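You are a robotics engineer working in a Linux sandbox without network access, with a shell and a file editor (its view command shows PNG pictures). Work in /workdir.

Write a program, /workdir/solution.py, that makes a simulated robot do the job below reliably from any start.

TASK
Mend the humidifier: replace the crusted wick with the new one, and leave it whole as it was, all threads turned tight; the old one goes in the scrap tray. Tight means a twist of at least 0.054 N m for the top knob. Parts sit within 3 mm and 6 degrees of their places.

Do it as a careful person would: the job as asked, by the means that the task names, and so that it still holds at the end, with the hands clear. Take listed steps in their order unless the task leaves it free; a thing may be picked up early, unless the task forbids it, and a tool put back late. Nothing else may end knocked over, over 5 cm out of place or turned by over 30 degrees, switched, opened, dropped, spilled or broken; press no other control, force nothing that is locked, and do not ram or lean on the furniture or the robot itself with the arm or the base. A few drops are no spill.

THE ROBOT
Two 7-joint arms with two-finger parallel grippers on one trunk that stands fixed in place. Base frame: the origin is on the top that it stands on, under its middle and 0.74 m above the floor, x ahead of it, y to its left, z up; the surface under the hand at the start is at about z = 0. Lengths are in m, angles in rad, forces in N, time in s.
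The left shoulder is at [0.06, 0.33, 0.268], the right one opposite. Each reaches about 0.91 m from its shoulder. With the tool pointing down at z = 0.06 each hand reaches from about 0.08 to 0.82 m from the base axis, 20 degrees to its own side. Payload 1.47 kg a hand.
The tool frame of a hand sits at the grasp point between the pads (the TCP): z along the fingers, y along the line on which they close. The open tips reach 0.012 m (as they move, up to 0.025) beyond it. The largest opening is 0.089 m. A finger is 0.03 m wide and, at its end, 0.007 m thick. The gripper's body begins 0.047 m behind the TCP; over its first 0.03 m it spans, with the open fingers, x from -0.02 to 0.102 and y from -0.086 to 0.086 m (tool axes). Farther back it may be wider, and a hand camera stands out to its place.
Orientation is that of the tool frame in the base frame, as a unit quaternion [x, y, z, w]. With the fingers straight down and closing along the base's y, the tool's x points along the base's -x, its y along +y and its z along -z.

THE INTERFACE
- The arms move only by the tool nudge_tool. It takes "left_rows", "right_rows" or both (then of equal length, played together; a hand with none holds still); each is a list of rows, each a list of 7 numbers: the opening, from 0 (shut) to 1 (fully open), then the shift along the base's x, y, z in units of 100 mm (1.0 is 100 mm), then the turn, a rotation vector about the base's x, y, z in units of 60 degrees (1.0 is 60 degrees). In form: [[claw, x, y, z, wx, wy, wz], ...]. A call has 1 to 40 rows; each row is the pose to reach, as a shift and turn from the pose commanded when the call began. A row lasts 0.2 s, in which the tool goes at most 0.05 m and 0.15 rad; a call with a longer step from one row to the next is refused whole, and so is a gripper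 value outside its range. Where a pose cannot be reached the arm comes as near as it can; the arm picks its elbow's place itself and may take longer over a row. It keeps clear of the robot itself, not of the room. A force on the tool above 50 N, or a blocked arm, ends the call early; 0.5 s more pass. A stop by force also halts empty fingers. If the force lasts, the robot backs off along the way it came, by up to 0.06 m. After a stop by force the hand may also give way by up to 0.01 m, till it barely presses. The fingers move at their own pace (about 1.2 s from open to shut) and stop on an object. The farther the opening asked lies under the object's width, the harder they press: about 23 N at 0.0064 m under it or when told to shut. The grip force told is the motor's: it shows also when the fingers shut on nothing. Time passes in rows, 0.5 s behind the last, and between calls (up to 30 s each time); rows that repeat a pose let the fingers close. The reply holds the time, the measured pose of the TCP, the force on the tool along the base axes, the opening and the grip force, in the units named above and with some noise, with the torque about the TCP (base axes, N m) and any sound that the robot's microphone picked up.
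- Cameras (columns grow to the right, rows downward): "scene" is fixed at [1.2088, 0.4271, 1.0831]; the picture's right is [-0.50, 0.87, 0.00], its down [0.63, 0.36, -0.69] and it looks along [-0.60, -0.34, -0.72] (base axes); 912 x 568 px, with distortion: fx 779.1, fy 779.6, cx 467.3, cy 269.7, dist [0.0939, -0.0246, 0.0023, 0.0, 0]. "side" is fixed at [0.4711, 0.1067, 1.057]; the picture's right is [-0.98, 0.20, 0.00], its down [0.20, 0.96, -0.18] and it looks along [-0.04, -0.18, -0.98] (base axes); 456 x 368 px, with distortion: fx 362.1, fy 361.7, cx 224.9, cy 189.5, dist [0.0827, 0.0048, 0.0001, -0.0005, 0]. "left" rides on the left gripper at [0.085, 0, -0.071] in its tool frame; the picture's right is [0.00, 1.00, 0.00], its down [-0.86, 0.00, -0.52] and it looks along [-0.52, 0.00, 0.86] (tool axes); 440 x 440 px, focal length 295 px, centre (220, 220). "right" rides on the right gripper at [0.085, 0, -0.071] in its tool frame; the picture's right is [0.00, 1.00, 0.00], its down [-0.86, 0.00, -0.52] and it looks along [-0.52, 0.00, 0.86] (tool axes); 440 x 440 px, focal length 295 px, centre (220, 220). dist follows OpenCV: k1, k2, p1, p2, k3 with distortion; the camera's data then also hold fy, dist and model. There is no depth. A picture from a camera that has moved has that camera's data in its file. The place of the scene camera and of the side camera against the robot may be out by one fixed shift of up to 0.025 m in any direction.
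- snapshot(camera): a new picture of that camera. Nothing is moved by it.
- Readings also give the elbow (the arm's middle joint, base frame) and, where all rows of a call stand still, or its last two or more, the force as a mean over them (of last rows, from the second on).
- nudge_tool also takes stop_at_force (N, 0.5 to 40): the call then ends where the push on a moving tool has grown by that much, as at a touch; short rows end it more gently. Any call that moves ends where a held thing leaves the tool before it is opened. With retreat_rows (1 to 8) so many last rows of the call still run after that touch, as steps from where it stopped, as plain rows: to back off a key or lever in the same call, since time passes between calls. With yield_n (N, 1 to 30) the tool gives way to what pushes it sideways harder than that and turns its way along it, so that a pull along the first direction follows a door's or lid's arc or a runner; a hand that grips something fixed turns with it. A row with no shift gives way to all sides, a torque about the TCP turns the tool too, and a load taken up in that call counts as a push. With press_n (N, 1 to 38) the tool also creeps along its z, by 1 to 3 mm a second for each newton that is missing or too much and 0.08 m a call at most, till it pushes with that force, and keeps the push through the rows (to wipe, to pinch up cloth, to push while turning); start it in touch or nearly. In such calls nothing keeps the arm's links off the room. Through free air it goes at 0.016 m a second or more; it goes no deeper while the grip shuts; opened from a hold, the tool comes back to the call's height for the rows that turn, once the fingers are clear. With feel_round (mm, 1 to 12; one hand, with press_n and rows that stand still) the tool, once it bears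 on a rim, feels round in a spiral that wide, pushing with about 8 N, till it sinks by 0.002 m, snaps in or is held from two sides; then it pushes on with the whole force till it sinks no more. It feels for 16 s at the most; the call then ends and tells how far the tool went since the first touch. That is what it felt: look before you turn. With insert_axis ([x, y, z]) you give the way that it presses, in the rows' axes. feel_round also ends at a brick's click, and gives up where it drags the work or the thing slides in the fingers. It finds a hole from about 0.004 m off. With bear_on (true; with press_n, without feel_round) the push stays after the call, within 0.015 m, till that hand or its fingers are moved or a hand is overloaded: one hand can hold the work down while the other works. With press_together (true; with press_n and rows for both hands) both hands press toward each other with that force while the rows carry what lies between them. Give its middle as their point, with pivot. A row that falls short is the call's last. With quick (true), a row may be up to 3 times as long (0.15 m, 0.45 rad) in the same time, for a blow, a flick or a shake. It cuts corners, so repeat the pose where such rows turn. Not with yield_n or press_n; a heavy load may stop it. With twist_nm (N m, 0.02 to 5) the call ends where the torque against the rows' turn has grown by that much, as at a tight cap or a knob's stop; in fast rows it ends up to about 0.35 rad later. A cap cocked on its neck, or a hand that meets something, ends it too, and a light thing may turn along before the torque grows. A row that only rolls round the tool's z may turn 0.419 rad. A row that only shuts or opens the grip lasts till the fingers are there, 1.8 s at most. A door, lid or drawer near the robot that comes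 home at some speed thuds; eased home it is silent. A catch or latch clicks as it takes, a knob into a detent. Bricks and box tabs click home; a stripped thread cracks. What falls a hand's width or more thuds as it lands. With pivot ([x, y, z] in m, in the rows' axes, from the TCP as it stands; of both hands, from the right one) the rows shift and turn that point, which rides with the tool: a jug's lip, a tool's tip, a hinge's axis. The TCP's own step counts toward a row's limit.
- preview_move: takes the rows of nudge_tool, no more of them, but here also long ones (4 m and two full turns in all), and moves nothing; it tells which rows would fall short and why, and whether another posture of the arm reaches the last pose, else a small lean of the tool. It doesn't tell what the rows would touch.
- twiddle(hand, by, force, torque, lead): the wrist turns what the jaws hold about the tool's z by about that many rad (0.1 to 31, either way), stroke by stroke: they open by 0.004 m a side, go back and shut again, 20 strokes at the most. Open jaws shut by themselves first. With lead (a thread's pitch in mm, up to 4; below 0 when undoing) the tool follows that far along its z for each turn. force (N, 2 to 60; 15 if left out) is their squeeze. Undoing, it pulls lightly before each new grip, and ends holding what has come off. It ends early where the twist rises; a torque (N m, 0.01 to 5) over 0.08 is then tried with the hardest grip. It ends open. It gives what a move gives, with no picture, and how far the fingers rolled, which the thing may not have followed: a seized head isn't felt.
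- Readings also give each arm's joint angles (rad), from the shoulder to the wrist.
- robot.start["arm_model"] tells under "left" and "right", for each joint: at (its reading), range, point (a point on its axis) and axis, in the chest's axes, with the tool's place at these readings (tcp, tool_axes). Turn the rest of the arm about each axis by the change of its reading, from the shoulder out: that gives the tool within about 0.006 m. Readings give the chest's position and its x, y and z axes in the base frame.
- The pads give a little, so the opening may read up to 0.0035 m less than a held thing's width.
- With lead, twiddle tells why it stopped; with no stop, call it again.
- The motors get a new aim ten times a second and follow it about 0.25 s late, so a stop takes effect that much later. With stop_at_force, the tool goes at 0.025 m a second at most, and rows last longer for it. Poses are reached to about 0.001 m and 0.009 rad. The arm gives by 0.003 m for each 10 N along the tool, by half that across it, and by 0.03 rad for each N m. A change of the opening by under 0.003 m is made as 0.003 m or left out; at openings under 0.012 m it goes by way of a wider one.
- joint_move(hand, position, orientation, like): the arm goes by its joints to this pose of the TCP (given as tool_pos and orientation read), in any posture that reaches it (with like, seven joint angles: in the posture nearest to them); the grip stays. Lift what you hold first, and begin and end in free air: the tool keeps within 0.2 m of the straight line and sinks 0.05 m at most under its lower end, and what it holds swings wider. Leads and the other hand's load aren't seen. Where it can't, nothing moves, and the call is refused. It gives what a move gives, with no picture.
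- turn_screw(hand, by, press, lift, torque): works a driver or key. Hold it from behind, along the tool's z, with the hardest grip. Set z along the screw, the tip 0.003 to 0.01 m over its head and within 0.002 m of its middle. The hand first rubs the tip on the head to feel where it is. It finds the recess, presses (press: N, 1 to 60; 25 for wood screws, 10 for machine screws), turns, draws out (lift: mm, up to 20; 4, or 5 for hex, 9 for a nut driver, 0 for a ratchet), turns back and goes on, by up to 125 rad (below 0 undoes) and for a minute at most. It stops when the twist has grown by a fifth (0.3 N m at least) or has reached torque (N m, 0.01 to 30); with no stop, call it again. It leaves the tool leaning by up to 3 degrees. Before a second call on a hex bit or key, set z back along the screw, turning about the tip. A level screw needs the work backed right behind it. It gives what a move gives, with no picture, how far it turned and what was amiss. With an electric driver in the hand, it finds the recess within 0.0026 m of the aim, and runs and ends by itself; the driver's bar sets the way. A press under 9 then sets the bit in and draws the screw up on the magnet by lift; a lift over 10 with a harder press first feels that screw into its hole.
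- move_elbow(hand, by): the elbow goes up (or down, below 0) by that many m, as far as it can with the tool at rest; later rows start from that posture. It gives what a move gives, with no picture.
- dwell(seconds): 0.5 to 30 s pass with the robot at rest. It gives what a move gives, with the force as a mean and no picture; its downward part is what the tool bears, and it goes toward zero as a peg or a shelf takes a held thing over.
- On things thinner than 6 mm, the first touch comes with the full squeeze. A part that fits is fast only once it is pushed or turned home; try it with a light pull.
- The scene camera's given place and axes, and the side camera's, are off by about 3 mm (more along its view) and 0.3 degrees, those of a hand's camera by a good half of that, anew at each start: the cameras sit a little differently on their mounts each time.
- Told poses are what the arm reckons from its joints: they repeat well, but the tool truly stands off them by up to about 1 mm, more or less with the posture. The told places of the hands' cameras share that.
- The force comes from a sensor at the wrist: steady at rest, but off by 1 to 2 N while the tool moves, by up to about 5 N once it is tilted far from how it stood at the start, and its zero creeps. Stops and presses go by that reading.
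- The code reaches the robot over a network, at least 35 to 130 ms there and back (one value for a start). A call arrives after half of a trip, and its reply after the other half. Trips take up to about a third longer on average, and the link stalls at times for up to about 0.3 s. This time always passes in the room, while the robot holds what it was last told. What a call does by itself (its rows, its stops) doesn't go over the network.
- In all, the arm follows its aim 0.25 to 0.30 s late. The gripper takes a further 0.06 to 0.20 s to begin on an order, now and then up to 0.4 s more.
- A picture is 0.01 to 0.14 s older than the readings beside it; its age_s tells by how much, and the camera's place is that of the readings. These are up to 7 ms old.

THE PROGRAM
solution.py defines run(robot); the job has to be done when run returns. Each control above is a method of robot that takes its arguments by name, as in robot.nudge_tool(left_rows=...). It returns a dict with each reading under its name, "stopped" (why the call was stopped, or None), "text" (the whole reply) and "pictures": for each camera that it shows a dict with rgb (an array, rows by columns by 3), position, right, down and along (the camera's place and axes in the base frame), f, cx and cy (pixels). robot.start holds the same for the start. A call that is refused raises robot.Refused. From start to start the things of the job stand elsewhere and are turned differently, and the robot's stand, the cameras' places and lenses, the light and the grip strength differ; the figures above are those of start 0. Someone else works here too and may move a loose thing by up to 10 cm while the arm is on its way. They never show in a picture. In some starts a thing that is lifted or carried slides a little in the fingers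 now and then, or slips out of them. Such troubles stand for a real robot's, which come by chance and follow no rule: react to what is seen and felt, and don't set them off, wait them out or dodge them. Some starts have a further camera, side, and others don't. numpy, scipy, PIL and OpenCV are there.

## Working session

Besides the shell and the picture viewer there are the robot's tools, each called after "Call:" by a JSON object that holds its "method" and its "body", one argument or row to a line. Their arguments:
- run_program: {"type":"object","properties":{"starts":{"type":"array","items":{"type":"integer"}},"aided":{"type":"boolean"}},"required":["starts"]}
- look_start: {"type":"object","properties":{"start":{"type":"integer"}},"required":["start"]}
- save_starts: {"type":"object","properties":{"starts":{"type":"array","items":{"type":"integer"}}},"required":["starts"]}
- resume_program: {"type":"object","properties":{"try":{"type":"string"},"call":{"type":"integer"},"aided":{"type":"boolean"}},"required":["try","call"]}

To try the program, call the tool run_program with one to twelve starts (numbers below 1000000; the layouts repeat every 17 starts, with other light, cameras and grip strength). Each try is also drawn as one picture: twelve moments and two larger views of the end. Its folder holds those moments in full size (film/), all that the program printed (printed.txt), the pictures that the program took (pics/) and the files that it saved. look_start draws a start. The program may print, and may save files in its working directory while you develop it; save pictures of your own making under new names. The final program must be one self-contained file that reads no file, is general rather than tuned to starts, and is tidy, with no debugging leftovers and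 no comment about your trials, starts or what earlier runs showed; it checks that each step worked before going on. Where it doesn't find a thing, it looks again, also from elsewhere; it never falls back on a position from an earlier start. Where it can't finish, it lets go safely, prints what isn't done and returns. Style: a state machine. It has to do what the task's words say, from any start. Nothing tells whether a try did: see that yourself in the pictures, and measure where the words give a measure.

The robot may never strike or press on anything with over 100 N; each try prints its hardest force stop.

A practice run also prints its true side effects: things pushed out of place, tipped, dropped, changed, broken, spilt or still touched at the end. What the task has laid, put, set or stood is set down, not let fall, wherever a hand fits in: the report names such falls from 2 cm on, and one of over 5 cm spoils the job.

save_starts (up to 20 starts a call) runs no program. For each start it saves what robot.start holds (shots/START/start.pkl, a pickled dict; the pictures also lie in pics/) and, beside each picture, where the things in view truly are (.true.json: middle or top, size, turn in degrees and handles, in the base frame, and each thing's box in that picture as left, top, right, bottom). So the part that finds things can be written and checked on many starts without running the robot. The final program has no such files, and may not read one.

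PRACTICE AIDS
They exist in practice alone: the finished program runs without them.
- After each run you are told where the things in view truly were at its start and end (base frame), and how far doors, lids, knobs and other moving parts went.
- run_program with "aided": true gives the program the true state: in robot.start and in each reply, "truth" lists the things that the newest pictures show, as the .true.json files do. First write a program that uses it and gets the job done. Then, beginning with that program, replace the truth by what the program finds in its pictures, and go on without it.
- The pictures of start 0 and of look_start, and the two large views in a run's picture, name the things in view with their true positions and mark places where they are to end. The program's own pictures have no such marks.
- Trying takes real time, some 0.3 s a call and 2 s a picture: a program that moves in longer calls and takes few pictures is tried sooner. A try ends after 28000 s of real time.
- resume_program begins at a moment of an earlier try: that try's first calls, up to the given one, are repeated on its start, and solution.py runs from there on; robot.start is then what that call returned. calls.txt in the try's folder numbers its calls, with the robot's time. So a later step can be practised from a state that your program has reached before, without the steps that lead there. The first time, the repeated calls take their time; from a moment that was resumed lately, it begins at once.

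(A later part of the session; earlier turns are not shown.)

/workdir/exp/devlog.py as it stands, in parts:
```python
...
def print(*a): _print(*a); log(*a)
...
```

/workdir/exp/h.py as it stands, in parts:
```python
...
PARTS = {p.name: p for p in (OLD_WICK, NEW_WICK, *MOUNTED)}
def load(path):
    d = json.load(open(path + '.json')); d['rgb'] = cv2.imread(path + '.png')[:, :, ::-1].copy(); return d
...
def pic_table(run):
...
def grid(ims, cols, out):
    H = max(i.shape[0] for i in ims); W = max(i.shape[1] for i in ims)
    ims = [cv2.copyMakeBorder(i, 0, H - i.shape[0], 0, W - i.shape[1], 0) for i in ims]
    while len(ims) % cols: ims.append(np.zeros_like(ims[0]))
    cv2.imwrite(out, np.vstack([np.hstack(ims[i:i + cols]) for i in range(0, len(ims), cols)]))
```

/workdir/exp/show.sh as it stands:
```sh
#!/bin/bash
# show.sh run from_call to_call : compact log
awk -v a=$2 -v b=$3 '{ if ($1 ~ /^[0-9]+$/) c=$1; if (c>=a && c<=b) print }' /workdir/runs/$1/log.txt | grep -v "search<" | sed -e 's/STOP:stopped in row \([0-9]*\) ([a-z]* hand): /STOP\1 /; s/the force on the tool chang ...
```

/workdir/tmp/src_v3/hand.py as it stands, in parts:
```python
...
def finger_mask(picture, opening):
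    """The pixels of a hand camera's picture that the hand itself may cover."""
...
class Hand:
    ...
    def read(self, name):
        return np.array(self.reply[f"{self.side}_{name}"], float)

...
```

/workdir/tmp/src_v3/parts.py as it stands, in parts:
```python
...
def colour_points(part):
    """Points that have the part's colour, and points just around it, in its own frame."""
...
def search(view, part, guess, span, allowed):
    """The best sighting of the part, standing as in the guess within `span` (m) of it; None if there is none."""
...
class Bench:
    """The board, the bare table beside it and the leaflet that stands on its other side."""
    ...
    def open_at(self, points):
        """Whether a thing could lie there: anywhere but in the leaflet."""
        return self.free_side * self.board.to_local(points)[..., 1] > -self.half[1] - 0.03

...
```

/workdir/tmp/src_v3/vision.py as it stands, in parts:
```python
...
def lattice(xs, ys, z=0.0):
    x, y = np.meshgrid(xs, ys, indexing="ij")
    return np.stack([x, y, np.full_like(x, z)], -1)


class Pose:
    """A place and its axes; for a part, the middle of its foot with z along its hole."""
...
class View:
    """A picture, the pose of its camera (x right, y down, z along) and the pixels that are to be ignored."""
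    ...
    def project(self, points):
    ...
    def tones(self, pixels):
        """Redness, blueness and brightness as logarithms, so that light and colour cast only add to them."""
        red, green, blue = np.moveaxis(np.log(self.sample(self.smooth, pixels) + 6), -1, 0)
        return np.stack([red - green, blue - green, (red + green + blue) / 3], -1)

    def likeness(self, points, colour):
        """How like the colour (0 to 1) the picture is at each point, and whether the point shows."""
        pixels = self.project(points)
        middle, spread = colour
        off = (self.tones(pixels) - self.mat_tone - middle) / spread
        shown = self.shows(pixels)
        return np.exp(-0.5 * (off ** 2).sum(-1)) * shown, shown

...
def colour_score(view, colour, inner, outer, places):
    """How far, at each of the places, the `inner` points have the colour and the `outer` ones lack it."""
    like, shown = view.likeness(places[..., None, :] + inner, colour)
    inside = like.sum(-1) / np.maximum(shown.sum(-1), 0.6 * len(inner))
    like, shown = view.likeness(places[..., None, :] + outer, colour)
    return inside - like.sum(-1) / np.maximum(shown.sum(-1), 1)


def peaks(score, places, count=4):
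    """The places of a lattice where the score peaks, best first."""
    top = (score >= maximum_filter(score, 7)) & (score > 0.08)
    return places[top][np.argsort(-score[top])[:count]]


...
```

Call:
{"method": "run_program", "body": {
  "starts": [0,1,2,3,4,5,6,7,8,9,10,11],
  "aided": true
}}

```text
start 0: the program ran to its end; ended at 614 s after 404 calls; force stops 0; side effects: none; picture: runs/017_start0/film.png
truly, at the start (base frame, m): humidifier water bowl middle [0.479, 0.002, 0.094], turned 177.0 degrees; new wick middle [0.264, -0.163, 0.039], turned 168.0 degrees; wick retainer middle [0.479, 0.002, 0.085], turned 177.0 degrees; fan cartridge middle [0.479, 0.002, 0.104], turned 177.0 degrees; humidifier housing middle [0.479, 0.002, 0.094], turned 177.0 degrees; air deflector middle [0.479, 0.002, 0.157], turned 177.0 degrees; top knob middle [0.479, 0.002, 0.176], turned 177.0 degrees; scrap top [0.283, 0.055, 0.013], turned -180.0 degrees; scrap tray middle [0.283, 0.055, 0.02], turned -180.0 degrees; humidifier project board middle [0.488, -0.029, 0.005], turned -180.0 degrees; humidifier leaflet middle [0.617, -0.32, 0.133], turned -177.0 degrees
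truly, at the end (base frame, m): humidifier water bowl middle [0.479, 0.004, 0.094], turned 178.0 degrees; new wick middle [0.478, 0.004, 0.047], turned -162.0 degrees; fan cartridge middle [0.479, 0.004, 0.104], turned 177.0 degrees; humidifier housing middle [0.479, 0.004, 0.094], turned 178.0 degrees; air deflector middle [0.48, 0.004, 0.157], turned 176.0 degrees; top knob middle [0.479, 0.004, 0.176], turned 81.0 degrees; crusted wick middle [0.284, 0.055, 0.043], turned 164.0 degrees; scrap top [0.283, 0.054, 0.013], turned -180.0 degrees; scrap tray middle [0.283, 0.054, 0.02], turned -180.0 degrees; humidifier project board middle [0.488, -0.029, 0.005], turned -180.0 degrees
   SAB tumbled deflector at [479.9 221.1  69.6]
Setback: the deflector has slipped from the fingers.
   ASTRAY truth deflector {'centre': [0.44, 0.194, 0.009], 'tilt': 0, 'foot_top_z': [0.0, 0.017]} last [457.  207.4   0. ]
   SAB tumbled spacer at [479.8 220.4  98.8]
Setback: the spacer has slipped from the fingers.
   ASTRAY truth spacer {'centre': [0.572, 0.262, 0.008], 'tilt': 0, 'foot_top_z': [0.0, 0.016]} last [458.1 207.6   0. ]
The humidifier has its new wick and is closed tight; the old wick is in the scrap tray.
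END t 614.2 calls 404 cpu 20.645686309

start 1: the program ran to its end; ended at 711 s after 452 calls; force stops 0; side effects: none; picture: runs/017_start1/film.png
truly, at the start (base frame, m): humidifier water bowl middle [0.642, -0.007, 0.094], turned -146.0 degrees; new wick middle [0.381, -0.048, 0.039], turned -121.0 degrees; fan cartridge middle [0.641, -0.007, 0.104], turned -146.0 degrees; humidifier housing middle [0.642, -0.007, 0.094], turned -146.0 degrees; air deflector middle [0.642, -0.007, 0.157], turned -146.0 degrees; top knob middle [0.642, -0.007, 0.176], turned -146.0 degrees; scrap top [0.424, 0.059, 0.013], turned -177.0 degrees; humidifier leaflet middle [0.559, -0.338, 0.133], turned 179.0 degrees; scrap tray middle [0.424, 0.059, 0.02], turned -177.0 degrees
truly, at the end (base frame, m): humidifier water bowl middle [0.641, -0.005, 0.094], turned -145.0 degrees; new wick middle [0.64, -0.005, 0.047], turned -101.0 degrees; fan cartridge middle [0.64, -0.005, 0.104], turned -151.0 degrees; humidifier housing middle [0.641, -0.005, 0.094], turned -146.0 degrees; air deflector middle [0.641, -0.005, 0.157], turned -120.0 degrees; top knob middle [0.641, -0.005, 0.176], turned 61.0 degrees; crusted wick middle [0.424, 0.059, 0.043], turned -140.0 degrees; scrap top [0.424, 0.059, 0.013], turned -177.0 degrees; scrap tray middle [0.424, 0.059, 0.02], turned -177.0 degrees; humidifier project board middle [0.633, -0.015, 0.005], turned -177.0 degrees; humidifier leaflet middle [0.559, -0.338, 0.133], turned 179.0 degrees
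   SAB tumbled deflector at [614.5 234.1  62.9]
Setback: the deflector has slipped from the fingers.
   ASTRAY truth deflector {'centre': [0.593, 0.206, 0.009], 'tilt': 0, 'foot_top_z': [0.0, 0.017]} last [602.1 211.9   0. ]
Setback: the fan has slipped from the fingers.
   ASTRAY truth fan {'centre': [0.623, 0.004, 0.104], 'tilt': 0, 'foot_top_z': [0.092, 0.116]} last [624.5   4.7   9. ]
   SAB tumbled retainer at [254.7  10.1  83.2]
Setback: the retainer has slipped from the fingers.
   ASTRAY truth retainer {'centre': [0.174, -0.003, 0.008], 'tilt': 0, 'foot_top_z': [0.0, 0.015]} last [220.2  10.6   0. ]
The humidifier has its new wick and is closed tight; the old wick is in the scrap tray.
END t 710.8 calls 452 cpu 46.530124406

start 2: the program ran to its end; ended at 339 s after 211 calls; force stops 0; side effects: none; picture: runs/017_start2/film.png
truly, at the start (base frame, m): humidifier water bowl middle [0.356, 0.006, 0.094], turned 14.0 degrees; new wick middle [0.622, 0.127, 0.039], turned 157.0 degrees; wick retainer middle [0.356, 0.006, 0.085], turned 14.0 degrees; fan cartridge middle [0.357, 0.006, 0.104], turned 14.0 degrees; humidifier housing middle [0.356, 0.006, 0.094], turned 14.0 degrees; air deflector middle [0.356, 0.006, 0.157], turned 14.0 degrees; top knob middle [0.356, 0.006, 0.176], turned 14.0 degrees; scrap top [0.604, -0.047, 0.013], turned -2.0 degrees; humidifier leaflet middle [0.407, 0.339, 0.133], turned -1.0 degrees; humidifier project board middle [0.402, 0.045, 0.005], turned -2.0 degrees
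truly, at the end (base frame, m): humidifier water bowl middle [0.357, 0.007, 0.094], turned 14.0 degrees; new wick middle [0.622, 0.127, 0.039], turned 157.0 degrees; wick retainer middle [0.478, 0.115, 0.017], turned 0.0 degrees; fan cartridge middle [0.227, 0.1, 0.021], turned 34.0 degrees; fan spacer middle [0.27, -0.065, 0.017], turned 18.0 degrees; humidifier housing middle [0.375, -0.2, 0.055], turned -11.0 degrees; air deflector middle [0.54, -0.215, 0.009], turned -20.0 degrees; top knob middle [0.21, -0.02, 0.018], turned -20.0 degrees; crusted wick middle [0.442, -0.314, 0.027], turned 42.0 degrees; scrap top [0.604, -0.047, 0.013], turned -2.0 degrees; scrap tray middle [0.604, -0.047, 0.02], turned -2.0 degrees; humidifier leaflet middle [0.407, 0.339, 0.133], turned -1.0 degrees; humidifier project board middle [0.402, 0.045, 0.005], turned -2.0 degrees
   SAB tumbled deflector at [ 375.1 -200.4   77.2]
Setback: the deflector has slipped from the fingers.
   ASTRAY truth deflector {'centre': [0.325, -0.18, 0.009], 'tilt': 0, 'foot_top_z': [0.0, 0.017]} last [ 350.8 -189.9    0. ]
   SAB tumbled old wick at [ 465.9 -320.2   91. ]
Setback: the old wick has slipped from the fingers.
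   ASTRAY truth old wick {'centre': [0.442, -0.314, 0.027], 'tilt': 90, 'foot_top_z': [-0.009, 0.063]} last [ 418.3 -276.5    0. ]
The job is not done, as the old wick is not to be seen.
 - the old wick is not in the scrap tray
 - not mounted: new wick, retainer, fan, spacer, housing, deflector, knob
 - the knob is not tight
END t 339.3 calls 211 cpu 36.730394406

start 3: the program ran to its end; ended at 631 s after 407 calls; force stops 0; side effects: none; picture: runs/017_start3/film.png
truly, at the start (base frame, m): humidifier water bowl middle [0.574, 0.044, 0.094], turned 177.0 degrees; new wick middle [0.377, -0.127, 0.039], turned 32.0 degrees; wick retainer middle [0.574, 0.044, 0.085], turned 177.0 degrees; fan cartridge middle [0.574, 0.045, 0.104], turned 177.0 degrees; humidifier housing middle [0.574, 0.044, 0.094], turned 177.0 degrees; air deflector middle [0.574, 0.044, 0.157], turned 177.0 degrees; top knob middle [0.574, 0.044, 0.176], turned 177.0 degrees; scrap top [0.404, 0.097, 0.013], turned -179.0 degrees; scrap tray middle [0.404, 0.097, 0.02], turned -179.0 degrees
truly, at the end (base frame, m): humidifier water bowl middle [0.575, 0.043, 0.094], turned 177.0 degrees; new wick middle [0.575, 0.043, 0.047], turned 58.0 degrees; wick retainer middle [0.575, 0.043, 0.085], turned 178.0 degrees; fan cartridge middle [0.574, 0.042, 0.104], turned -142.0 degrees; humidifier housing middle [0.575, 0.043, 0.094], turned 177.0 degrees; air deflector middle [0.575, 0.043, 0.157], turned -179.0 degrees; top knob middle [0.575, 0.043, 0.176], turned 26.0 degrees; crusted wick middle [0.402, 0.095, 0.043], turned 173.0 degrees; scrap top [0.405, 0.096, 0.013], turned -179.0 degrees; scrap tray middle [0.405, 0.096, 0.02], turned -179.0 degrees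; humidifier project board middle [0.61, 0.014, 0.005], turned -179.0 degrees
   SAB tumbled spacer at [599.5 264.9  60.5]
Setback: the spacer has slipped from the fingers.
   ASTRAY truth spacer {'centre': [0.644, 0.323, 0.008], 'tilt': 0, 'foot_top_z': [0.0, 0.016]} last [589.2 242.7   0. ]
   SAB tumbled fan at [599.6 265.1  69. ]
Setback: the fan has slipped from the fingers.
   ASTRAY truth fan {'centre': [0.573, 0.197, 0.016], 'tilt': 8, 'foot_top_z': [-0.002, 0.034]} last [582.4 227.2   0. ]
The humidifier has its new wick and is closed tight; the old wick is in the scrap tray.
END t 630.5 calls 407 cpu 22.629419927

start 4: the program ran to its end; ended at 722 s after 462 calls; force stops 0; side effects: none; picture: runs/017_start4/film.png
truly, at the start (base frame, m): humidifier water bowl middle [0.621, -0.083, 0.094], turned 167.0 degrees; new wick middle [0.496, 0.05, 0.039], turned 94.0 degrees; fan cartridge middle [0.62, -0.082, 0.104], turned 167.0 degrees; humidifier housing middle [0.621, -0.083, 0.094], turned 167.0 degrees; air deflector middle [0.621, -0.083, 0.157], turned 167.0 degrees; top knob middle [0.621, -0.083, 0.176], turned 167.0 degrees; scrap top [0.336, 0.082, 0.013], turned 180.0 degrees; humidifier leaflet middle [0.581, -0.288, 0.133], turned 178.0 degrees; scrap tray middle [0.336, 0.082, 0.02], turned 180.0 degrees; humidifier project board middle [0.541, -0.004, 0.005], turned 180.0 degrees
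truly, at the end (base frame, m): humidifier water bowl middle [0.619, -0.086, 0.094], turned 170.0 degrees; new wick middle [0.619, -0.086, 0.047], turned 83.0 degrees; fan cartridge middle [0.619, -0.085, 0.104], turned 161.0 degrees; humidifier housing middle [0.62, -0.085, 0.094], turned 170.0 degrees; air deflector middle [0.62, -0.086, 0.157], turned -144.0 degrees; top knob middle [0.619, -0.086, 0.176], turned 13.0 degrees; crusted wick middle [0.326, 0.084, 0.043], turned 164.0 degrees; scrap top [0.336, 0.082, 0.013], turned 180.0 degrees; scrap tray middle [0.336, 0.082, 0.02], turned 180.0 degrees; humidifier project board middle [0.541, -0.004, 0.005], turned 180.0 degrees
   SAB tumbled deflector at [585.1 235.   86.8]
Setback: the deflector has slipped from the fingers.
   ASTRAY truth deflector {'centre': [0.564, 0.203, 0.009], 'tilt': 0, 'foot_top_z': [0.0, 0.017]} last [571.6 210.7   0. ]
   SAB tumbled fan at [465.  355.6  86.9]
Setback: the fan has slipped from the fingers.
   ASTRAY truth fan {'centre': [0.425, 0.277, 0.014], 'tilt': 5, 'foot_top_z': [-0.003, 0.031]} last [438.  325.7   0. ]
The humidifier has its new wick and is closed tight; the old wick is in the scrap tray.
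END t 721.9 calls 462 cpu 22.619015933

start 5: the program ran to its end; ended at 794 s after 502 calls; force stops 0; side effects: none; picture: runs/017_start5/film.png
truly, at the start (base frame, m): humidifier water bowl middle [0.667, -0.085, 0.094], turned -137.0 degrees; new wick middle [0.505, -0.108, 0.039], turned 67.0 degrees; fan cartridge middle [0.666, -0.085, 0.104], turned -137.0 degrees; fan spacer middle [0.667, -0.085, 0.124], turned -137.0 degrees; humidifier housing middle [0.667, -0.085, 0.094], turned -137.0 degrees; air deflector middle [0.667, -0.085, 0.157], turned -137.0 degrees; top knob middle [0.667, -0.085, 0.176], turned -137.0 degrees; scrap top [0.388, 0.085, 0.013], turned 180.0 degrees; scrap tray middle [0.388, 0.085, 0.02], turned 180.0 degrees; humidifier leaflet middle [0.578, -0.29, 0.133], turned -179.0 degrees; humidifier project board middle [0.592, -0.001, 0.005], turned 180.0 degrees
truly, at the end (base frame, m): humidifier water bowl middle [0.666, -0.084, 0.094], turned -136.0 degrees; new wick middle [0.665, -0.084, 0.047], turned 85.0 degrees; fan cartridge middle [0.666, -0.084, 0.104], turned -152.0 degrees; fan spacer middle [0.667, -0.084, 0.124], turned -137.0 degrees; humidifier housing middle [0.667, -0.084, 0.094], turned -136.0 degrees; air deflector middle [0.667, -0.084, 0.157], turned -110.0 degrees; top knob middle [0.666, -0.084, 0.176], turned 76.0 degrees; crusted wick middle [0.389, 0.087, 0.043], turned -128.0 degrees; scrap top [0.388, 0.085, 0.013], turned 180.0 degrees; scrap tray middle [0.388, 0.085, 0.02], turned 180.0 degrees; humidifier project board middle [0.592, -0.001, 0.005], turned 180.0 degrees
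Setback: the deflector has slipped from the fingers.
   ASTRAY truth deflector {'centre': [0.733, 0.311, 0.009], 'tilt': 0, 'foot_top_z': [0.0, 0.017]} last [734.9 311.    0. ]
   SAB tumbled fan at [614.4 235.8  83.8]
Setback: the fan has slipped from the fingers.
   ASTRAY truth fan {'centre': [0.573, 0.181, 0.016], 'tilt': 8, 'foot_top_z': [-0.002, 0.034]} last [595.  199.4   0. ]
   SAB tumbled retainer at [569.7 325.5  97. ]
Setback: the retainer has slipped from the fingers.
Setback: the hand met something over the retainer.
Setback: the retainer had toppled.
   ASTRAY truth retainer {'centre': [0.579, 0.336, 0.008], 'tilt': 0, 'foot_top_z': [0.0, 0.015]} last [561.5 312.7   0. ]
Setback: the retainer is not in its place.
   ASTRAY truth retainer {'centre': [0.626, 0.294, 0.008], 'tilt': 0, 'foot_top_z': [0.0, 0.015]} last [579.5 336.5   0. ]
The humidifier has its new wick and is closed tight; the old wick is in the scrap tray.
END t 793.4 calls 502 cpu 31.864987906

start 6: the program ran to its end; ended at 626 s after 411 calls; force stops 0; side effects: none; picture: runs/017_start6/film.png
truly, at the start (base frame, m): humidifier water bowl middle [0.432, 0.012, 0.094], turned 9.0 degrees; new wick middle [0.611, 0.187, 0.039], turned 26.0 degrees; wick retainer middle [0.432, 0.012, 0.085], turned 9.0 degrees; fan cartridge middle [0.433, 0.012, 0.104], turned 9.0 degrees; humidifier housing middle [0.432, 0.012, 0.094], turned 9.0 degrees; air deflector middle [0.432, 0.012, 0.157], turned 9.0 degrees; top knob middle [0.432, 0.012, 0.176], turned 9.0 degrees; scrap top [0.63, -0.031, 0.013], turned 2.0 degrees; humidifier leaflet middle [0.401, 0.337, 0.133], turned 0.0 degrees; humidifier project board middle [0.422, 0.047, 0.005], turned 2.0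 degrees
truly, at the end (base frame, m): humidifier water bowl middle [0.439, 0.013, 0.094], turned 5.0 degrees; new wick middle [0.438, 0.013, 0.047], turned 17.0 degrees; fan cartridge middle [0.439, 0.013, 0.104], turned -3.0 degrees; humidifier housing middle [0.439, 0.013, 0.094], turned 6.0 degrees; air deflector middle [0.439, 0.013, 0.157], turned 4.0 degrees; top knob middle [0.439, 0.013, 0.176], turned 16.0 degrees; crusted wick middle [0.627, -0.027, 0.043], turned -42.0 degrees; scrap top [0.635, -0.031, 0.013], turned 2.0 degrees; scrap tray middle [0.635, -0.031, 0.02], turned 2.0 degrees; humidifier leaflet middle [0.401, 0.337, 0.133], turned 0.0 degrees; humidifier project board middle [0.422, 0.047, 0.005], turned 2.0 degrees
   SAB tumbled deflector at [ 434.8 -200.5   61.6]
Setback: the deflector has slipped from the fingers.
   ASTRAY truth deflector {'centre': [0.402, -0.183, 0.009], 'tilt': 0, 'foot_top_z': [0.0, 0.017]} last [ 411.6 -188.9    0. ]
   SAB tumbled fan at [ 390.3 -200.7   66.1]
Setback: the fan has slipped from the fingers.
   ASTRAY truth fan {'centre': [0.348, -0.14, 0.016], 'tilt': 8, 'foot_top_z': [-0.003, 0.034]} last [ 364.2 -169.3    0. ]
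Setback: the new wick is not in its place.
   ASTRAY truth new wick {'centre': [0.533, 0.157, 0.039], 'tilt': 0, 'foot_top_z': [0.009, 0.069]} last [611.5 185.5   9. ]
The humidifier has its new wick and is closed tight; the old wick is in the scrap tray.
END t 625.5 calls 411 cpu 23.981702288

start 7: the program ran to its end; ended at 298 s after 175 calls; force stops 0; side effects: hu retainer on the floor; picture: runs/017_start7/film.png
truly, at the start (base frame, m): humidifier water bowl middle [0.503, -0.015, 0.094], turned 151.0 degrees; new wick middle [0.334, -0.152, 0.039], turned -36.0 degrees; wick retainer middle [0.503, -0.015, 0.085], turned 151.0 degrees; fan cartridge middle [0.502, -0.014, 0.104], turned 151.0 degrees; fan spacer middle [0.503, -0.015, 0.124], turned 151.0 degrees; humidifier housing middle [0.503, -0.015, 0.094], turned 151.0 degrees; air deflector middle [0.503, -0.015, 0.157], turned 151.0 degrees; top knob middle [0.503, -0.015, 0.176], turned 151.0 degrees; scrap top [0.333, 0.053, 0.013], turned -176.0 degrees; scrap tray middle [0.333, 0.053, 0.02], turned -176.0 degrees; humidifier leaflet middle [0.504, -0.344, 0.133], turned 179.0 degrees; humidifier project board middle [0.543, -0.019, 0.005], turned -176.0 degrees
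truly, at the end (base frame, m): humidifier water bowl middle [0.502, -0.017, 0.094], turned 152.0 degrees; new wick middle [0.334, -0.152, 0.039], turned -36.0 degrees; fan cartridge middle [0.421, 0.206, 0.012], turned 161.0 degrees; fan spacer middle [0.615, 0.1, 0.017], turned 167.0 degrees; humidifier housing middle [0.51, 0.341, 0.055], turned -169.0 degrees; air deflector middle [0.69, 0.221, 0.009], turned 180.0 degrees; top knob middle [0.435, -0.139, 0.018], turned 145.0 degrees; crusted wick middle [0.502, -0.017, 0.047], turned 152.0 degrees; scrap top [0.334, 0.053, 0.013], turned -176.0 degrees; scrap tray middle [0.334, 0.053, 0.02], turned -176.0 degrees; humidifier project board middle [0.543, -0.019, 0.005], turned -176.0 degrees; humidifier leaflet middle [0.504, -0.344, 0.133], turned 179.0 degrees
   SAB tumbled retainer at [389.4 444.8  64.1]
Setback: the retainer has slipped from the fingers.
   ASTRAY truth retainer {'centre': [0.243, 0.329, -0.732], 'tilt': 0, 'foot_top_z': [-0.74, -0.725]} last [374.6 413.5   0. ]
The job is not done, as the retainer is not to be seen.
 - the old wick is not in the scrap tray
 - not mounted: new wick, retainer, fan, spacer, housing, deflector, knob
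 - the knob is not tight
END t 297.6 calls 175 cpu 27.077141421

start 8: the program ran to its end; ended at 676 s after 418 calls; force stops 0; side effects: none; picture: runs/017_start8/film.png
truly, at the start (base frame, m): humidifier water bowl middle [0.548, -0.101, 0.094], turned 176.0 degrees; new wick middle [0.307, -0.157, 0.039], turned 169.0 degrees; wick retainer middle [0.548, -0.101, 0.085], turned 176.0 degrees; fan cartridge middle [0.548, -0.101, 0.104], turned 176.0 degrees; humidifier housing middle [0.548, -0.101, 0.094], turned 176.0 degrees; air deflector middle [0.548, -0.101, 0.157], turned 176.0 degrees; top knob middle [0.548, -0.101, 0.176], turned 176.0 degrees; scrap top [0.322, 0.064, 0.013], turned 179.0 degrees; humidifier leaflet middle [0.513, -0.328, 0.133], turned -179.0 degrees; scrap tray middle [0.322, 0.064, 0.02], turned 179.0 degrees; humidifier project board middle [0.526, -0.024, 0.005], turned 179.0 degrees
truly, at the end (base frame, m): humidifier water bowl middle [0.551, -0.102, 0.094], turned 174.0 degrees; new wick middle [0.55, -0.101, 0.047], turned -173.0 degrees; wick retainer middle [0.551, -0.102, 0.085], turned 168.0 degrees; fan cartridge middle [0.551, -0.101, 0.104], turned 82.0 degrees; humidifier housing middle [0.551, -0.102, 0.094], turned 173.0 degrees; air deflector middle [0.551, -0.102, 0.157], turned 149.0 degrees; top knob middle [0.551, -0.102, 0.176], turned 17.0 degrees; crusted wick middle [0.313, 0.063, 0.043], turned 172.0 degrees; scrap top [0.322, 0.064, 0.013], turned 179.0 degrees; scrap tray middle [0.322, 0.064, 0.02], turned 179.0 degrees; humidifier project board middle [0.526, -0.024, 0.005], turned 179.0 degrees; humidifier leaflet middle [0.513, -0.328, 0.133], turned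 -179.0 degrees
   SAB tumbled deflector at [554.9 219.4  74.9]
Setback: the deflector has slipped from the fingers.
   ASTRAY truth deflector {'centre': [0.52, 0.19, 0.009], 'tilt': 0, 'foot_top_z': [0.0, 0.017]} last [536.3 201.1   0. ]
   SAB tumbled fan at [390.1 -80.6 104.1]
Setback: the fan has slipped from the fingers.
   ASTRAY truth fan {'centre': [0.312, -0.097, 0.021], 'tilt': 0, 'foot_top_z': [0.009, 0.033]} last [352.1 -94.7   9. ]
The humidifier has its new wick and is closed tight; the old wick is in the scrap tray.
END t 675.8 calls 418 cpu 21.678859077

start 9: the program ran to its end; ended at 755 s after 500 calls; force stops 0; side effects: none; picture: runs/017_start9/film.png
truly, at the start (base frame, m): humidifier water bowl middle [0.461, 0.1, 0.094], turned -39.0 degrees; new wick middle [0.649, 0.073, 0.039], turned -137.0 degrees; wick retainer middle [0.461, 0.1, 0.085], turned -39.0 degrees; fan cartridge middle [0.461, 0.1, 0.104], turned -39.0 degrees; fan spacer middle [0.461, 0.1, 0.124], turned -39.0 degrees; humidifier housing middle [0.461, 0.1, 0.094], turned -39.0 degrees; air deflector middle [0.461, 0.1, 0.157], turned -39.0 degrees; top knob middle [0.461, 0.1, 0.176], turned -39.0 degrees; scrap top [0.63, -0.062, 0.013], turned 0.0 degrees; humidifier leaflet middle [0.402, 0.329, 0.133], turned -4.0 degrees; humidifier project board middle [0.424, 0.021, 0.005], turned 0.0 degrees; scrap tray middle [0.63, -0.062, 0.02], turned 0.0 degrees
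truly, at the end (base frame, m): humidifier water bowl middle [0.462, 0.1, 0.094], turned -38.0 degrees; new wick middle [0.461, 0.1, 0.047], turned -98.0 degrees; fan cartridge middle [0.463, 0.099, 0.104], turned -40.0 degrees; fan spacer middle [0.462, 0.1, 0.124], turned -40.0 degrees; humidifier housing middle [0.463, 0.1, 0.094], turned -40.0 degrees; air deflector middle [0.463, 0.1, 0.157], turned -40.0 degrees; top knob middle [0.462, 0.1, 0.176], turned 118.0 degrees; crusted wick middle [0.631, -0.06, 0.043], turned -142.0 degrees; scrap top [0.631, -0.062, 0.013], turned 0.0 degrees; scrap tray middle [0.631, -0.062, 0.02], turned 0.0 degrees; humidifier leaflet middle [0.402, 0.329, 0.133], turned -4.0 degrees; humidifier project board middle [0.424, 0.021, 0.005], turned 0.0 degrees
   SAB tumbled knob at [404.9 -50.   78.5]
Setback: the knob has slipped from the fingers.
   ASTRAY truth knob {'centre': [0.446, -0.062, 0.023], 'tilt': 90, 'foot_top_z': [0.003, 0.043]} last [382.2 -42.5   9. ]
Setback: the knob had toppled.
   ASTRAY truth knob {'centre': [0.403, -0.052, 0.018], 'tilt': 0, 'foot_top_z': [0.009, 0.028]} last [406.4 -55.4   9. ]
   SAB tumbled old wick at [285.4 -65.1  93.6]
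Setback: the old wick has slipped from the fingers.
   ASTRAY truth old wick {'centre': [0.266, -0.083, 0.036], 'tilt': 90, 'foot_top_z': [-0.001, 0.073]} last [219.8 -70.6   9. ]
Setback: the old wick had toppled.
   ASTRAY truth old wick {'centre': [0.196, -0.084, 0.039], 'tilt': 180, 'foot_top_z': [0.009, 0.069]} last [196.2 -83.8   9. ]
Setback: the old wick is not in its place.
   ASTRAY truth old wick {'centre': [0.289, -0.073, 0.039], 'tilt': 180, 'foot_top_z': [0.009, 0.069]} last [196.3 -84.2   9. ]
The humidifier has its new wick and is closed tight; the old wick is in the scrap tray.
END t 755.0 calls 500 cpu 43.80882533

start 10: the program ran to its end; ended at 634 s after 439 calls; force stops 0; side effects: none; picture: runs/017_start10/film.png
truly, at the start (base frame, m): humidifier water bowl middle [0.366, 0.009, 0.094], turned 34.0 degrees; new wick middle [0.587, 0.118, 0.039], turned 81.0 degrees; wick retainer middle [0.366, 0.009, 0.085], turned 34.0 degrees; fan cartridge middle [0.367, 0.009, 0.104], turned 34.0 degrees; humidifier housing middle [0.366, 0.009, 0.094], turned 34.0 degrees; air deflector middle [0.366, 0.009, 0.157], turned 34.0 degrees; top knob middle [0.366, 0.009, 0.176], turned 34.0 degrees; scrap top [0.566, -0.029, 0.013], turned 0.0 degrees; humidifier leaflet middle [0.395, 0.345, 0.133], turned 1.0 degrees; humidifier project board middle [0.36, 0.055, 0.005], turned 0.0 degrees; scrap tray middle [0.566, -0.029, 0.02], turned 0.0 degrees
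truly, at the end (base frame, m): humidifier water bowl middle [0.367, 0.01, 0.094], turned 34.0 degrees; new wick middle [0.366, 0.009, 0.047], turned 89.0 degrees; fan cartridge middle [0.368, 0.01, 0.104], turned 53.0 degrees; humidifier housing middle [0.367, 0.01, 0.094], turned 34.0 degrees; air deflector middle [0.367, 0.01, 0.157], turned 34.0 degrees; top knob middle [0.367, 0.01, 0.176], turned 81.0 degrees; crusted wick middle [0.565, -0.025, 0.043], turned -26.0 degrees; scrap top [0.566, -0.029, 0.013], turned 0.0 degrees; scrap tray middle [0.566, -0.029, 0.02], turned 0.0 degrees; humidifier leaflet middle [0.395, 0.345, 0.133], turned 1.0 degrees; humidifier project board middle [0.36, 0.055, 0.005], turned 0.0 degrees
   SAB tumbled spacer at [254.7 129.3  77.3]
Setback: the spacer has slipped from the fingers.
   ASTRAY truth spacer {'centre': [0.269, 0.129, 0.017], 'tilt': 180, 'foot_top_z': [0.009, 0.025]} last [231.1 125.8   9. ]
   SAB tumbled retainer at [255.4 129.7  72.6]
Setback: the retainer has slipped from the fingers.
   ASTRAY truth retainer {'centre': [0.193, 0.121, 0.017], 'tilt': 0, 'foot_top_z': [0.009, 0.024]} last [221.6 124.2   9. ]
Setback: the fan is not in its place.
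   ASTRAY truth fan {'centre': [0.266, -0.209, 0.012], 'tilt': 0, 'foot_top_z': [0.0, 0.024]} last [ 347.  -170.1    0. ]
The humidifier has its new wick and is closed tight; the old wick is in the scrap tray.
END t 633.7 calls 439 cpu 26.078465936

start 11: the program ran to its end; ended at 264 s after 159 calls; force stops 0; side effects: none; picture: runs/017_start11/film.png
truly, at the start (base frame, m): humidifier water bowl middle [0.68, -0.013, 0.094], turned 140.0 degrees; new wick middle [0.431, -0.084, 0.039], turned 26.0 degrees; fan cartridge middle [0.679, -0.012, 0.104], turned 140.0 degrees; fan spacer middle [0.68, -0.013, 0.124], turned 140.0 degrees; humidifier housing middle [0.68, -0.013, 0.094], turned 140.0 degrees; air deflector middle [0.68, -0.013, 0.157], turned 140.0 degrees; top knob middle [0.68, -0.013, 0.176], turned 140.0 degrees; scrap top [0.437, 0.052, 0.013], turned -174.0 degrees; scrap tray middle [0.437, 0.052, 0.02], turned -174.0 degrees
truly, at the end (base frame, m): humidifier water bowl middle [0.627, 0.018, 0.094], turned 141.0 degrees; new wick middle [0.431, -0.084, 0.039], turned 26.0 degrees; fan cartridge middle [0.626, 0.019, 0.104], turned 141.0 degrees; fan spacer middle [0.627, 0.018, 0.124], turned 141.0 degrees; humidifier housing middle [0.627, 0.018, 0.094], turned 141.0 degrees; air deflector middle [0.627, 0.018, 0.157], turned 141.0 degrees; top knob middle [0.605, 0.165, 0.014], turned 133.0 degrees; scrap top [0.437, 0.052, 0.013], turned -174.0 degrees; humidifier project board middle [0.65, -0.012, 0.005], turned -174.0 degrees; scrap tray middle [0.437, 0.052, 0.02], turned -174.0 degrees
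   SAB tumbled knob at [614.8 235.1  81.8]
Setback: the knob has slipped from the fingers.
   ASTRAY truth knob {'centre': [0.612, 0.241, 0.009], 'tilt': 180, 'foot_top_z': [0.0, 0.019]} last [602.2 213.4   0. ]
Setback: the knob had toppled.
   ASTRAY truth knob {'centre': [0.605, 0.165, 0.014], 'tilt': 90, 'foot_top_z': [-0.006, 0.033]} last [605.3 177.    0. ]
Setback: the knob is not in its place.
   ASTRAY truth knob {'centre': [0.605, 0.165, 0.014], 'tilt': 90, 'foot_top_z': [-0.006, 0.033]} last [601.9 161.6  11.4]
Setback: the hand met something over the knob.
Setback: the hand met something over the knob.
Setback: the hand met something over the knob.
Setback: the hand met something over the knob.
Setback: the hand met something over the knob.
Setback: the hand met something over the knob.
The job is not done, as the hand met something over the knob.
 - the old wick is not in the scrap tray
 - not mounted: new wick, knob
 - the knob is not tight
 - the humidifier is not back in its place
END t 263.6 calls 159 cpu 18.427239382
```

```bash
cd /workdir; cp -r src tmp/src_v3; grep -n "== " runs/017_start11/log.txt | tail -16; exp/show.sh 017_start11 95 135 190
```

```text
1:== survey call 0 t0 cpu0 held=None stack=-1
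13:== bring_closer call 5 t6 cpu2 held=None stack=7
23:== calibrate call 15 t24 cpu2 held=None stack=7
34:== unscrew call 24 t34 cpu3 held=None stack=7
98:== park call 77 t132 cpu4 held=knob stack=6
105:== recover call 82 t140 cpu4 held=None stack=6
117:== right_up call 93 t153 cpu9 held=None stack=6
128:== recover call 102 t178 cpu9 held=None stack=6
140:== right_up call 113 t191 cpu13 held=None stack=6
146:== recover call 117 t200 cpu13 held=None stack=6
158:== right_up call 128 t211 cpu18 held=None stack=6
165:== right_up call 133 t222 cpu18 held=None stack=6
172:== right_up call 138 t230 cpu18 held=None stack=6
179:== right_up call 143 t238 cpu18 held=None stack=6
186:== right_up call 148 t245 cpu18 held=None stack=6
193:== right_up call 153 t253 cpu18 held=None stack=6
 96 t162.8 l n9 p[603.7 237.9 81.2] miss[-0.5 0.3 0.7] az20 sw30 ti42 F[-0.3 -0.5 0.2] Tz0.11 o44.0 el526 [take<right_up]
 see p97 knob [611.8 241. 17.5] d[-0.9 0.4 0.3] lean 179.2 e0.93 c0.42 ERR [-0.4 -0. ] z 17.5 ttilt 180 [find_lying<take<right_up]
 98 t165.5 l n4 p[602.5 237.9 30.9] miss[-0.8 -0.1 0.1] az20 sw30 ti42 F[-0.2 0. 0. ] Tz0.08 o44.0 el504 stop_ [take<right_up]
 99 t166.9 l n1 p[602.7 238.2 31.2] miss[-0.6 0.2 0.4] az20 sw30 ti42 F[0.1 0.2 0.1] Tz0.08 o28.0 el504 [grip<grip]
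 100 t173.4 l n29 p[614.7 190.7 41.9] miss[-0.3 0.7 1.1] az58 sw72 ti65 F[0. 0.8 -0.3] Tz-0.07 o28.0 el310 [right_up<run]
 101 t176.2 l n15 p[613.8 190.4 23.6] miss[-1.2 0.4 12.8] az58 sw72 ti65 F[-0.3 0.3 0.2] Tz-0.07 o28.0 el298 stop_ STOP11 F [right_up<run]
 102 t178.2 l n5 p[613.9 190.6 73.7] miss[-1.1 0.6 0.1] az58 sw72 ti65 F[0. 0.1 -0.3] Tz-0.13 o44.0 el330 [let_go<right_up]
Setback: the knob had toppled.
== recover call 102 t178 cpu9 held=None stack=6
 ASTRAY truth knob {'centre': [0.605, 0.165, 0.014], 'tilt': 90, 'foot_top_z': [-0.006, 0.033]} last [605.3 177. 0. ]
 105 t182.0 l n7 p[614.2 190.6 218.5] miss[-0.8 0.6 0.3] az58 sw72 ti65 F[-0.5 0.1 -0.7] Tz-0.08 o44.0 el388 [recover<run]
 106 t184.6 l n9 p[604.4 178. 300. ] miss[-0.9 1. -0.4] az29 sw45 ti0 F[-0.1 -0.1 0.1] Tz0.00 o44.0 el527 [travel<lookouts]
 108 t186.8 l n3 p[556.3 264.2 300.5] miss[-0. 0. 0.1] az37 sw45 ti0 F[-0.4 -0.3 0. ] Tz0.01 o44.0 el556 [travel<lookouts]
 110 t188.3 l n4 p[500.4 118.3 300.3] miss[-0.3 0.1 -0.1] az20 sw45 ti0 F[0. -0.2 -0.3] Tz0.01 o44.0 el559 [travel<lookouts]
 112 t190.8 l n4 p[653. 90.3 300. ] miss[-1.3 0.5 -0.4] az23 sw45 ti0 F[0. -0.1 -0.2] Tz0.01 o44.0 el458 [travel<lookouts]
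 search knob: None
 search knob: None
 search knob: None
 search knob: None
 search_fallen p113 knob [601.6 160.9 11.4] d[0. 0. 0.] lean 79.0 e1.00 c1.00 ERR [2.4 1.6] z 17.4 ttilt 90 [find_astray<recover<run]
== right_up call 113 t191 cpu13 held=None stack=6
 114 t196.8 l n4 p[611. 171.3 222.5] miss[-1.3 -0.1 0.6] az45 sw61 ti14 F[0. 0. 0.4] Tz0.04 o44.0 el534 [travel<take]
 see p115 knob [601.9 161.6 11.4] d[0.3 0.7 0. ] lean 79.0 e0.68 c0.77 ERR [2.7 2.3] z 17.4 ttilt 90 [find_lying<take<right_up]
 116 t200.2 l n13 p[611.6 171.8 79.6] miss[-1. -0.3 -0.9] az44 sw60 ti42 F[-0.2 -0.5 -0.1] Tz-0.11 o44.0 el383 [take<right_up]
 see p117 knob [600.1 160.2 11.4] d[-1.9 -1.4 -0. ] lean 79.0 e0.44 c0.75 ERR [0.9 0.9] z 17.4 ttilt 90 [find_lying<take<right_up]
Setback: the knob is not in its place.
== recover call 117 t200 cpu13 held=None stack=6
 ASTRAY truth knob {'centre': [0.605, 0.165, 0.014], 'tilt': 90, 'foot_top_z': [-0.006, 0.033]} last [601.9 161.6 11.4]
 120 t204.0 l n7 p[611.5 171.6 221.7] miss[-1.1 -0.5 0.1] az44 sw60 ti42 F[-0.5 0.1 -0.4] Tz-0.05 o44.0 el416 [recover<run]
 121 t206.7 l n6 p[601.5 162.6 300.3] miss[-0.4 1. -0.1] az28 sw45 ti0 F[0. -0.1 0. ] Tz0.01 o44.0 el526 [travel<lookouts]
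 123 t208.0 l n3 p[554.4 250.3 299.9] miss[-1. 0.2 -0.5] az36 sw45 ti0 F[0. -0.3 -0.4] Tz0.01 o44.0 el556 [travel<lookouts]
 125 t209.6 l n4 p[495.2 106.6 300.2] miss[-0.5 0.8 -0.2] az18 sw45 ti0 F[0.2 -0.1 -0.1] Tz0.01 o44.0 el559 [travel<lookouts]
 127 t211.1 l n4 p[648.1 73.8 300.4] miss[-0.4 0.7 -0. ] az21 sw45 ti0 F[-0.4 -0.2 0. ] Tz0.00 o44.0 el455 [travel<lookouts]
 search knob: None
 search knob: None
 search knob: None
 search knob: None
 search_fallen p128 knob [613.2 171.6 11. ] d[0. 0. 0.] lean 94.1 e1.00 c1.00 ERR [2.1 1.1] z 17.0 ttilt 90 [find_astray<recover<run]
== right_up call 128 t211 cpu18 held=None stack=6
 129 t216.8 l n4 p[603.5 164.2 221.6] miss[-0.5 0.9 -0.3] az42 sw59 ti14 F[-0.3 -0.1 -0.1] Tz0.04 o44.0 el536 [travel<take]
 see p130 knob [612.8 172.4 11. ] d[-0.3 0.7 0. ] lean 94.1 e0.96 c0.73 ERR [1.7 1.8] z 17.0 ttilt 90 [find_lying<take<right_up]
 131 t219.0 l n7 p[603.3 164. 80.9] miss[-0.4 -0.1 -0.1] az42 sw59 ti30 F[0.2 0.2 -0.3] Tz0.07 o44.0 el507 [take<right_up]
 see p132 knob [613.3 172.6 11.8] d[0.5 0.2 0.7] lean 94.1 e0.61 c0.50 ERR [2.3 2. ] z 17.8 ttilt 90 [find_lying<take<right_up]
 133 t222.0 l n4 p[604.5 164.2 36.4] miss[0.3 -0.1 4.7] az42 sw59 ti30 F[-0.7 0.1 1.4] Tz0.05 o44.0 el488 stop_ STOP4 F [take<right_up]
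Setback: the hand met something over the knob.
== right_up call 133 t222 cpu18 held=None stack=6
 134 t224.7 l n10 p[603.9 164.5 221.9] miss[-0.3 0.2 -0. ] az42 sw59 ti15 F[0. -0.1 -0.2] Tz0.05 o44.0 el536 [travel<take]
 see p135 knob [612.6 171.8 11.7] d[-0.7 -0.8 -0. ] lean 94.1 e0.96 c0.76 ERR [1.5 1.2] z 17.7 ttilt 90 [find_lying<take<right_up]
```

```bash
cd /workdir && grep -n "search\|ASTRAY" runs/017_start2/log.txt | tail -32 | cut -c1-200
```

```text
116:      search p90 deflector [ 326.5 -180.7   -2.2] d[-24.3   9.2  -2.2] lean 0.0 e0.92 c0.69 ERR [ 1.5 -0.7] z -2.2 ttilt 0 [search_all<find_astray<recover]
117:      search p92 deflector [ 327.3 -180.    -2.5] d[-23.5   9.9  -2.5] lean 0.0 e0.94 c0.66 ERR [2.3 0. ] z -2.5 ttilt 0 [search_all<find_astray<recover]
118:      search p94 deflector [ 325.3 -179.    -2.9] d[-25.4  10.9  -2.9] lean 0.0 e0.91 c0.71 ERR [0.3 1. ] z -2.9 ttilt 0 [search_all<find_astray<recover]
119:      search_fallen p94 deflector [ 325.7 -179.9   -0.3] d[0. 0. 0.] lean 0.8 e1.00 c1.00 ERR [0.8 0. ] z -0.3 ttilt 0 [find_astray<recover<run]
223:   ASTRAY truth old wick {'centre': [0.442, -0.314, 0.027], 'tilt': 90, 'foot_top_z': [-0.009, 0.063]} last [ 418.3 -276.5    0. ]
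229:      search old wick: None
230:      search old wick: None
231:      search old wick: None
232:      search old wick: None
233:      search_fallen old wick: None
238:      search old wick: None
239:      search old wick: None
240:      search old wick: None
241:      search old wick: None
242:      search old wick: None
243:      search old wick: None
244:      search old wick: None
245:      search old wick: None
246:      search_fallen old wick: None
251:      search old wick: None
252:      search old wick: None
253:      search old wick: None
254:      search old wick: None
255:      search old wick: None
256:      search old wick: None
257:      search old wick: None
258:      search old wick: None
259:      search old wick: None
260:      search old wick: None
261:      search old wick: None
262:      search old wick: None
263:      search_fallen old wick: None
```

```bash
cd /workdir && cat >> exp/h.py <<'E'
def fallen(run): return pickle.load(open(f'/workdir/runs/{run}/fallen.pkl', 'rb'))
@lru_cache(None)
def cam_files(run):
    files = sorted(f[:-5] for f in glob.glob(f'/workdir/runs/{run}/pics/*.json') if re.search(r'\d_(left|right).json', f) and '/000_' not in f)
    files.sort(key=lambda f: int(f.split('/')[-1].split('_')[0]))
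    return files, np.array([json.load(open(f + '.json'))['position'] for f in files])
def view_at(run, s):
    files, pos = cam_files(run)
    near = [i for i in range(len(files)) if np.linalg.norm(pos[i] - s['cam'][0]) < 0.006]
    tab = pic_table(run); before = [files.index(tab[k]) for k in tab if k <= s['pic']]
    i = min(near, key=lambda i: abs(i - max(before, default=0) - 0.1))
    pic = load(files[i]); v = View(pic, Pose(*s['cam']), finger_mask(pic, s['tool'][2]), s['mat']); v.rgb = pic['rgb']; v.file = files[i]
    return v
def fallen_case(run, c):
    b = Bench.__new__(Bench); b.__dict__.update(c['bench']); b.board = Pose(*b.board)
    return [view_at(run, s) for s in c['views']], PARTS[c['part']], [Pose(*g) for g in c['guesses']], c['around'], c['span'], b
E
cat > tmp/t1.py <<'E'
exec(open('/workdir/exp/h.py').read())
run='017_start2'; c=fallen(run)[1]; views,part,guesses,around,span,b=fallen_case(run,c)
ims=[]
for v in views:
    im=v.rgb[:,:,::-1].copy(); p=v.project(np.array(c['true']['centre'])); cv2.circle(im,tuple(int(x) for x in p),45,(0,255,0),1); ims.append(im)
    pts=np.array(c['true']['centre'])+np.random.default_rng(0).uniform(-.015,.015,(40,3))
    print(v.file, np.round(np.median(v.tones(v.project(pts))-v.mat_tone,0),2).tolist(), v.likeness(pts,part.colour)[0].mean())
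grid(ims,4,'tmp/a.png')
shape=part.shape
steps = np.arange(-span, span, max(0.006, shape.radius / 4))
places = np.stack([lattice(steps, steps) + [*around[:2], z] for z in np.arange(0, 0.18, 0.012)])
score = np.sum([[colour_score(view, part.colour, *colour_points(part), level) for level in places] for view in views], 0)
print(peaks(score * b.open_at(places), places, 6)*1000, score.max())
E
python3 tmp/t1.py
```

```text
/workdir/runs/017_start2/pics/220_right [0.3400000035762787, -0.3400000035762787, 0.14000000059604645] 0.20246836729463275
/workdir/runs/017_start2/pics/222_right [0.3499999940395355, -0.3499999940395355, -0.10000000149011612] 0.30797708686421293
/workdir/runs/017_start2/pics/224_right [0.3499999940395355, -0.36000001430511475, 0.019999999552965164] 0.2614110495424729
/workdir/runs/017_start2/pics/226_right [0.3499999940395355, -0.3499999940395355, 0.019999999552965164] 0.2522426631234427
[[ 397.8 -283.5   24. ]
 [ 391.  -216.     0. ]
 [ 438.3 -141.7   24. ]
 [ 330.3 -276.7   12. ]
 [ 343.8 -263.2  108. ]
 [ 364.  -168.7  132. ]] 0.47872549361958117
```

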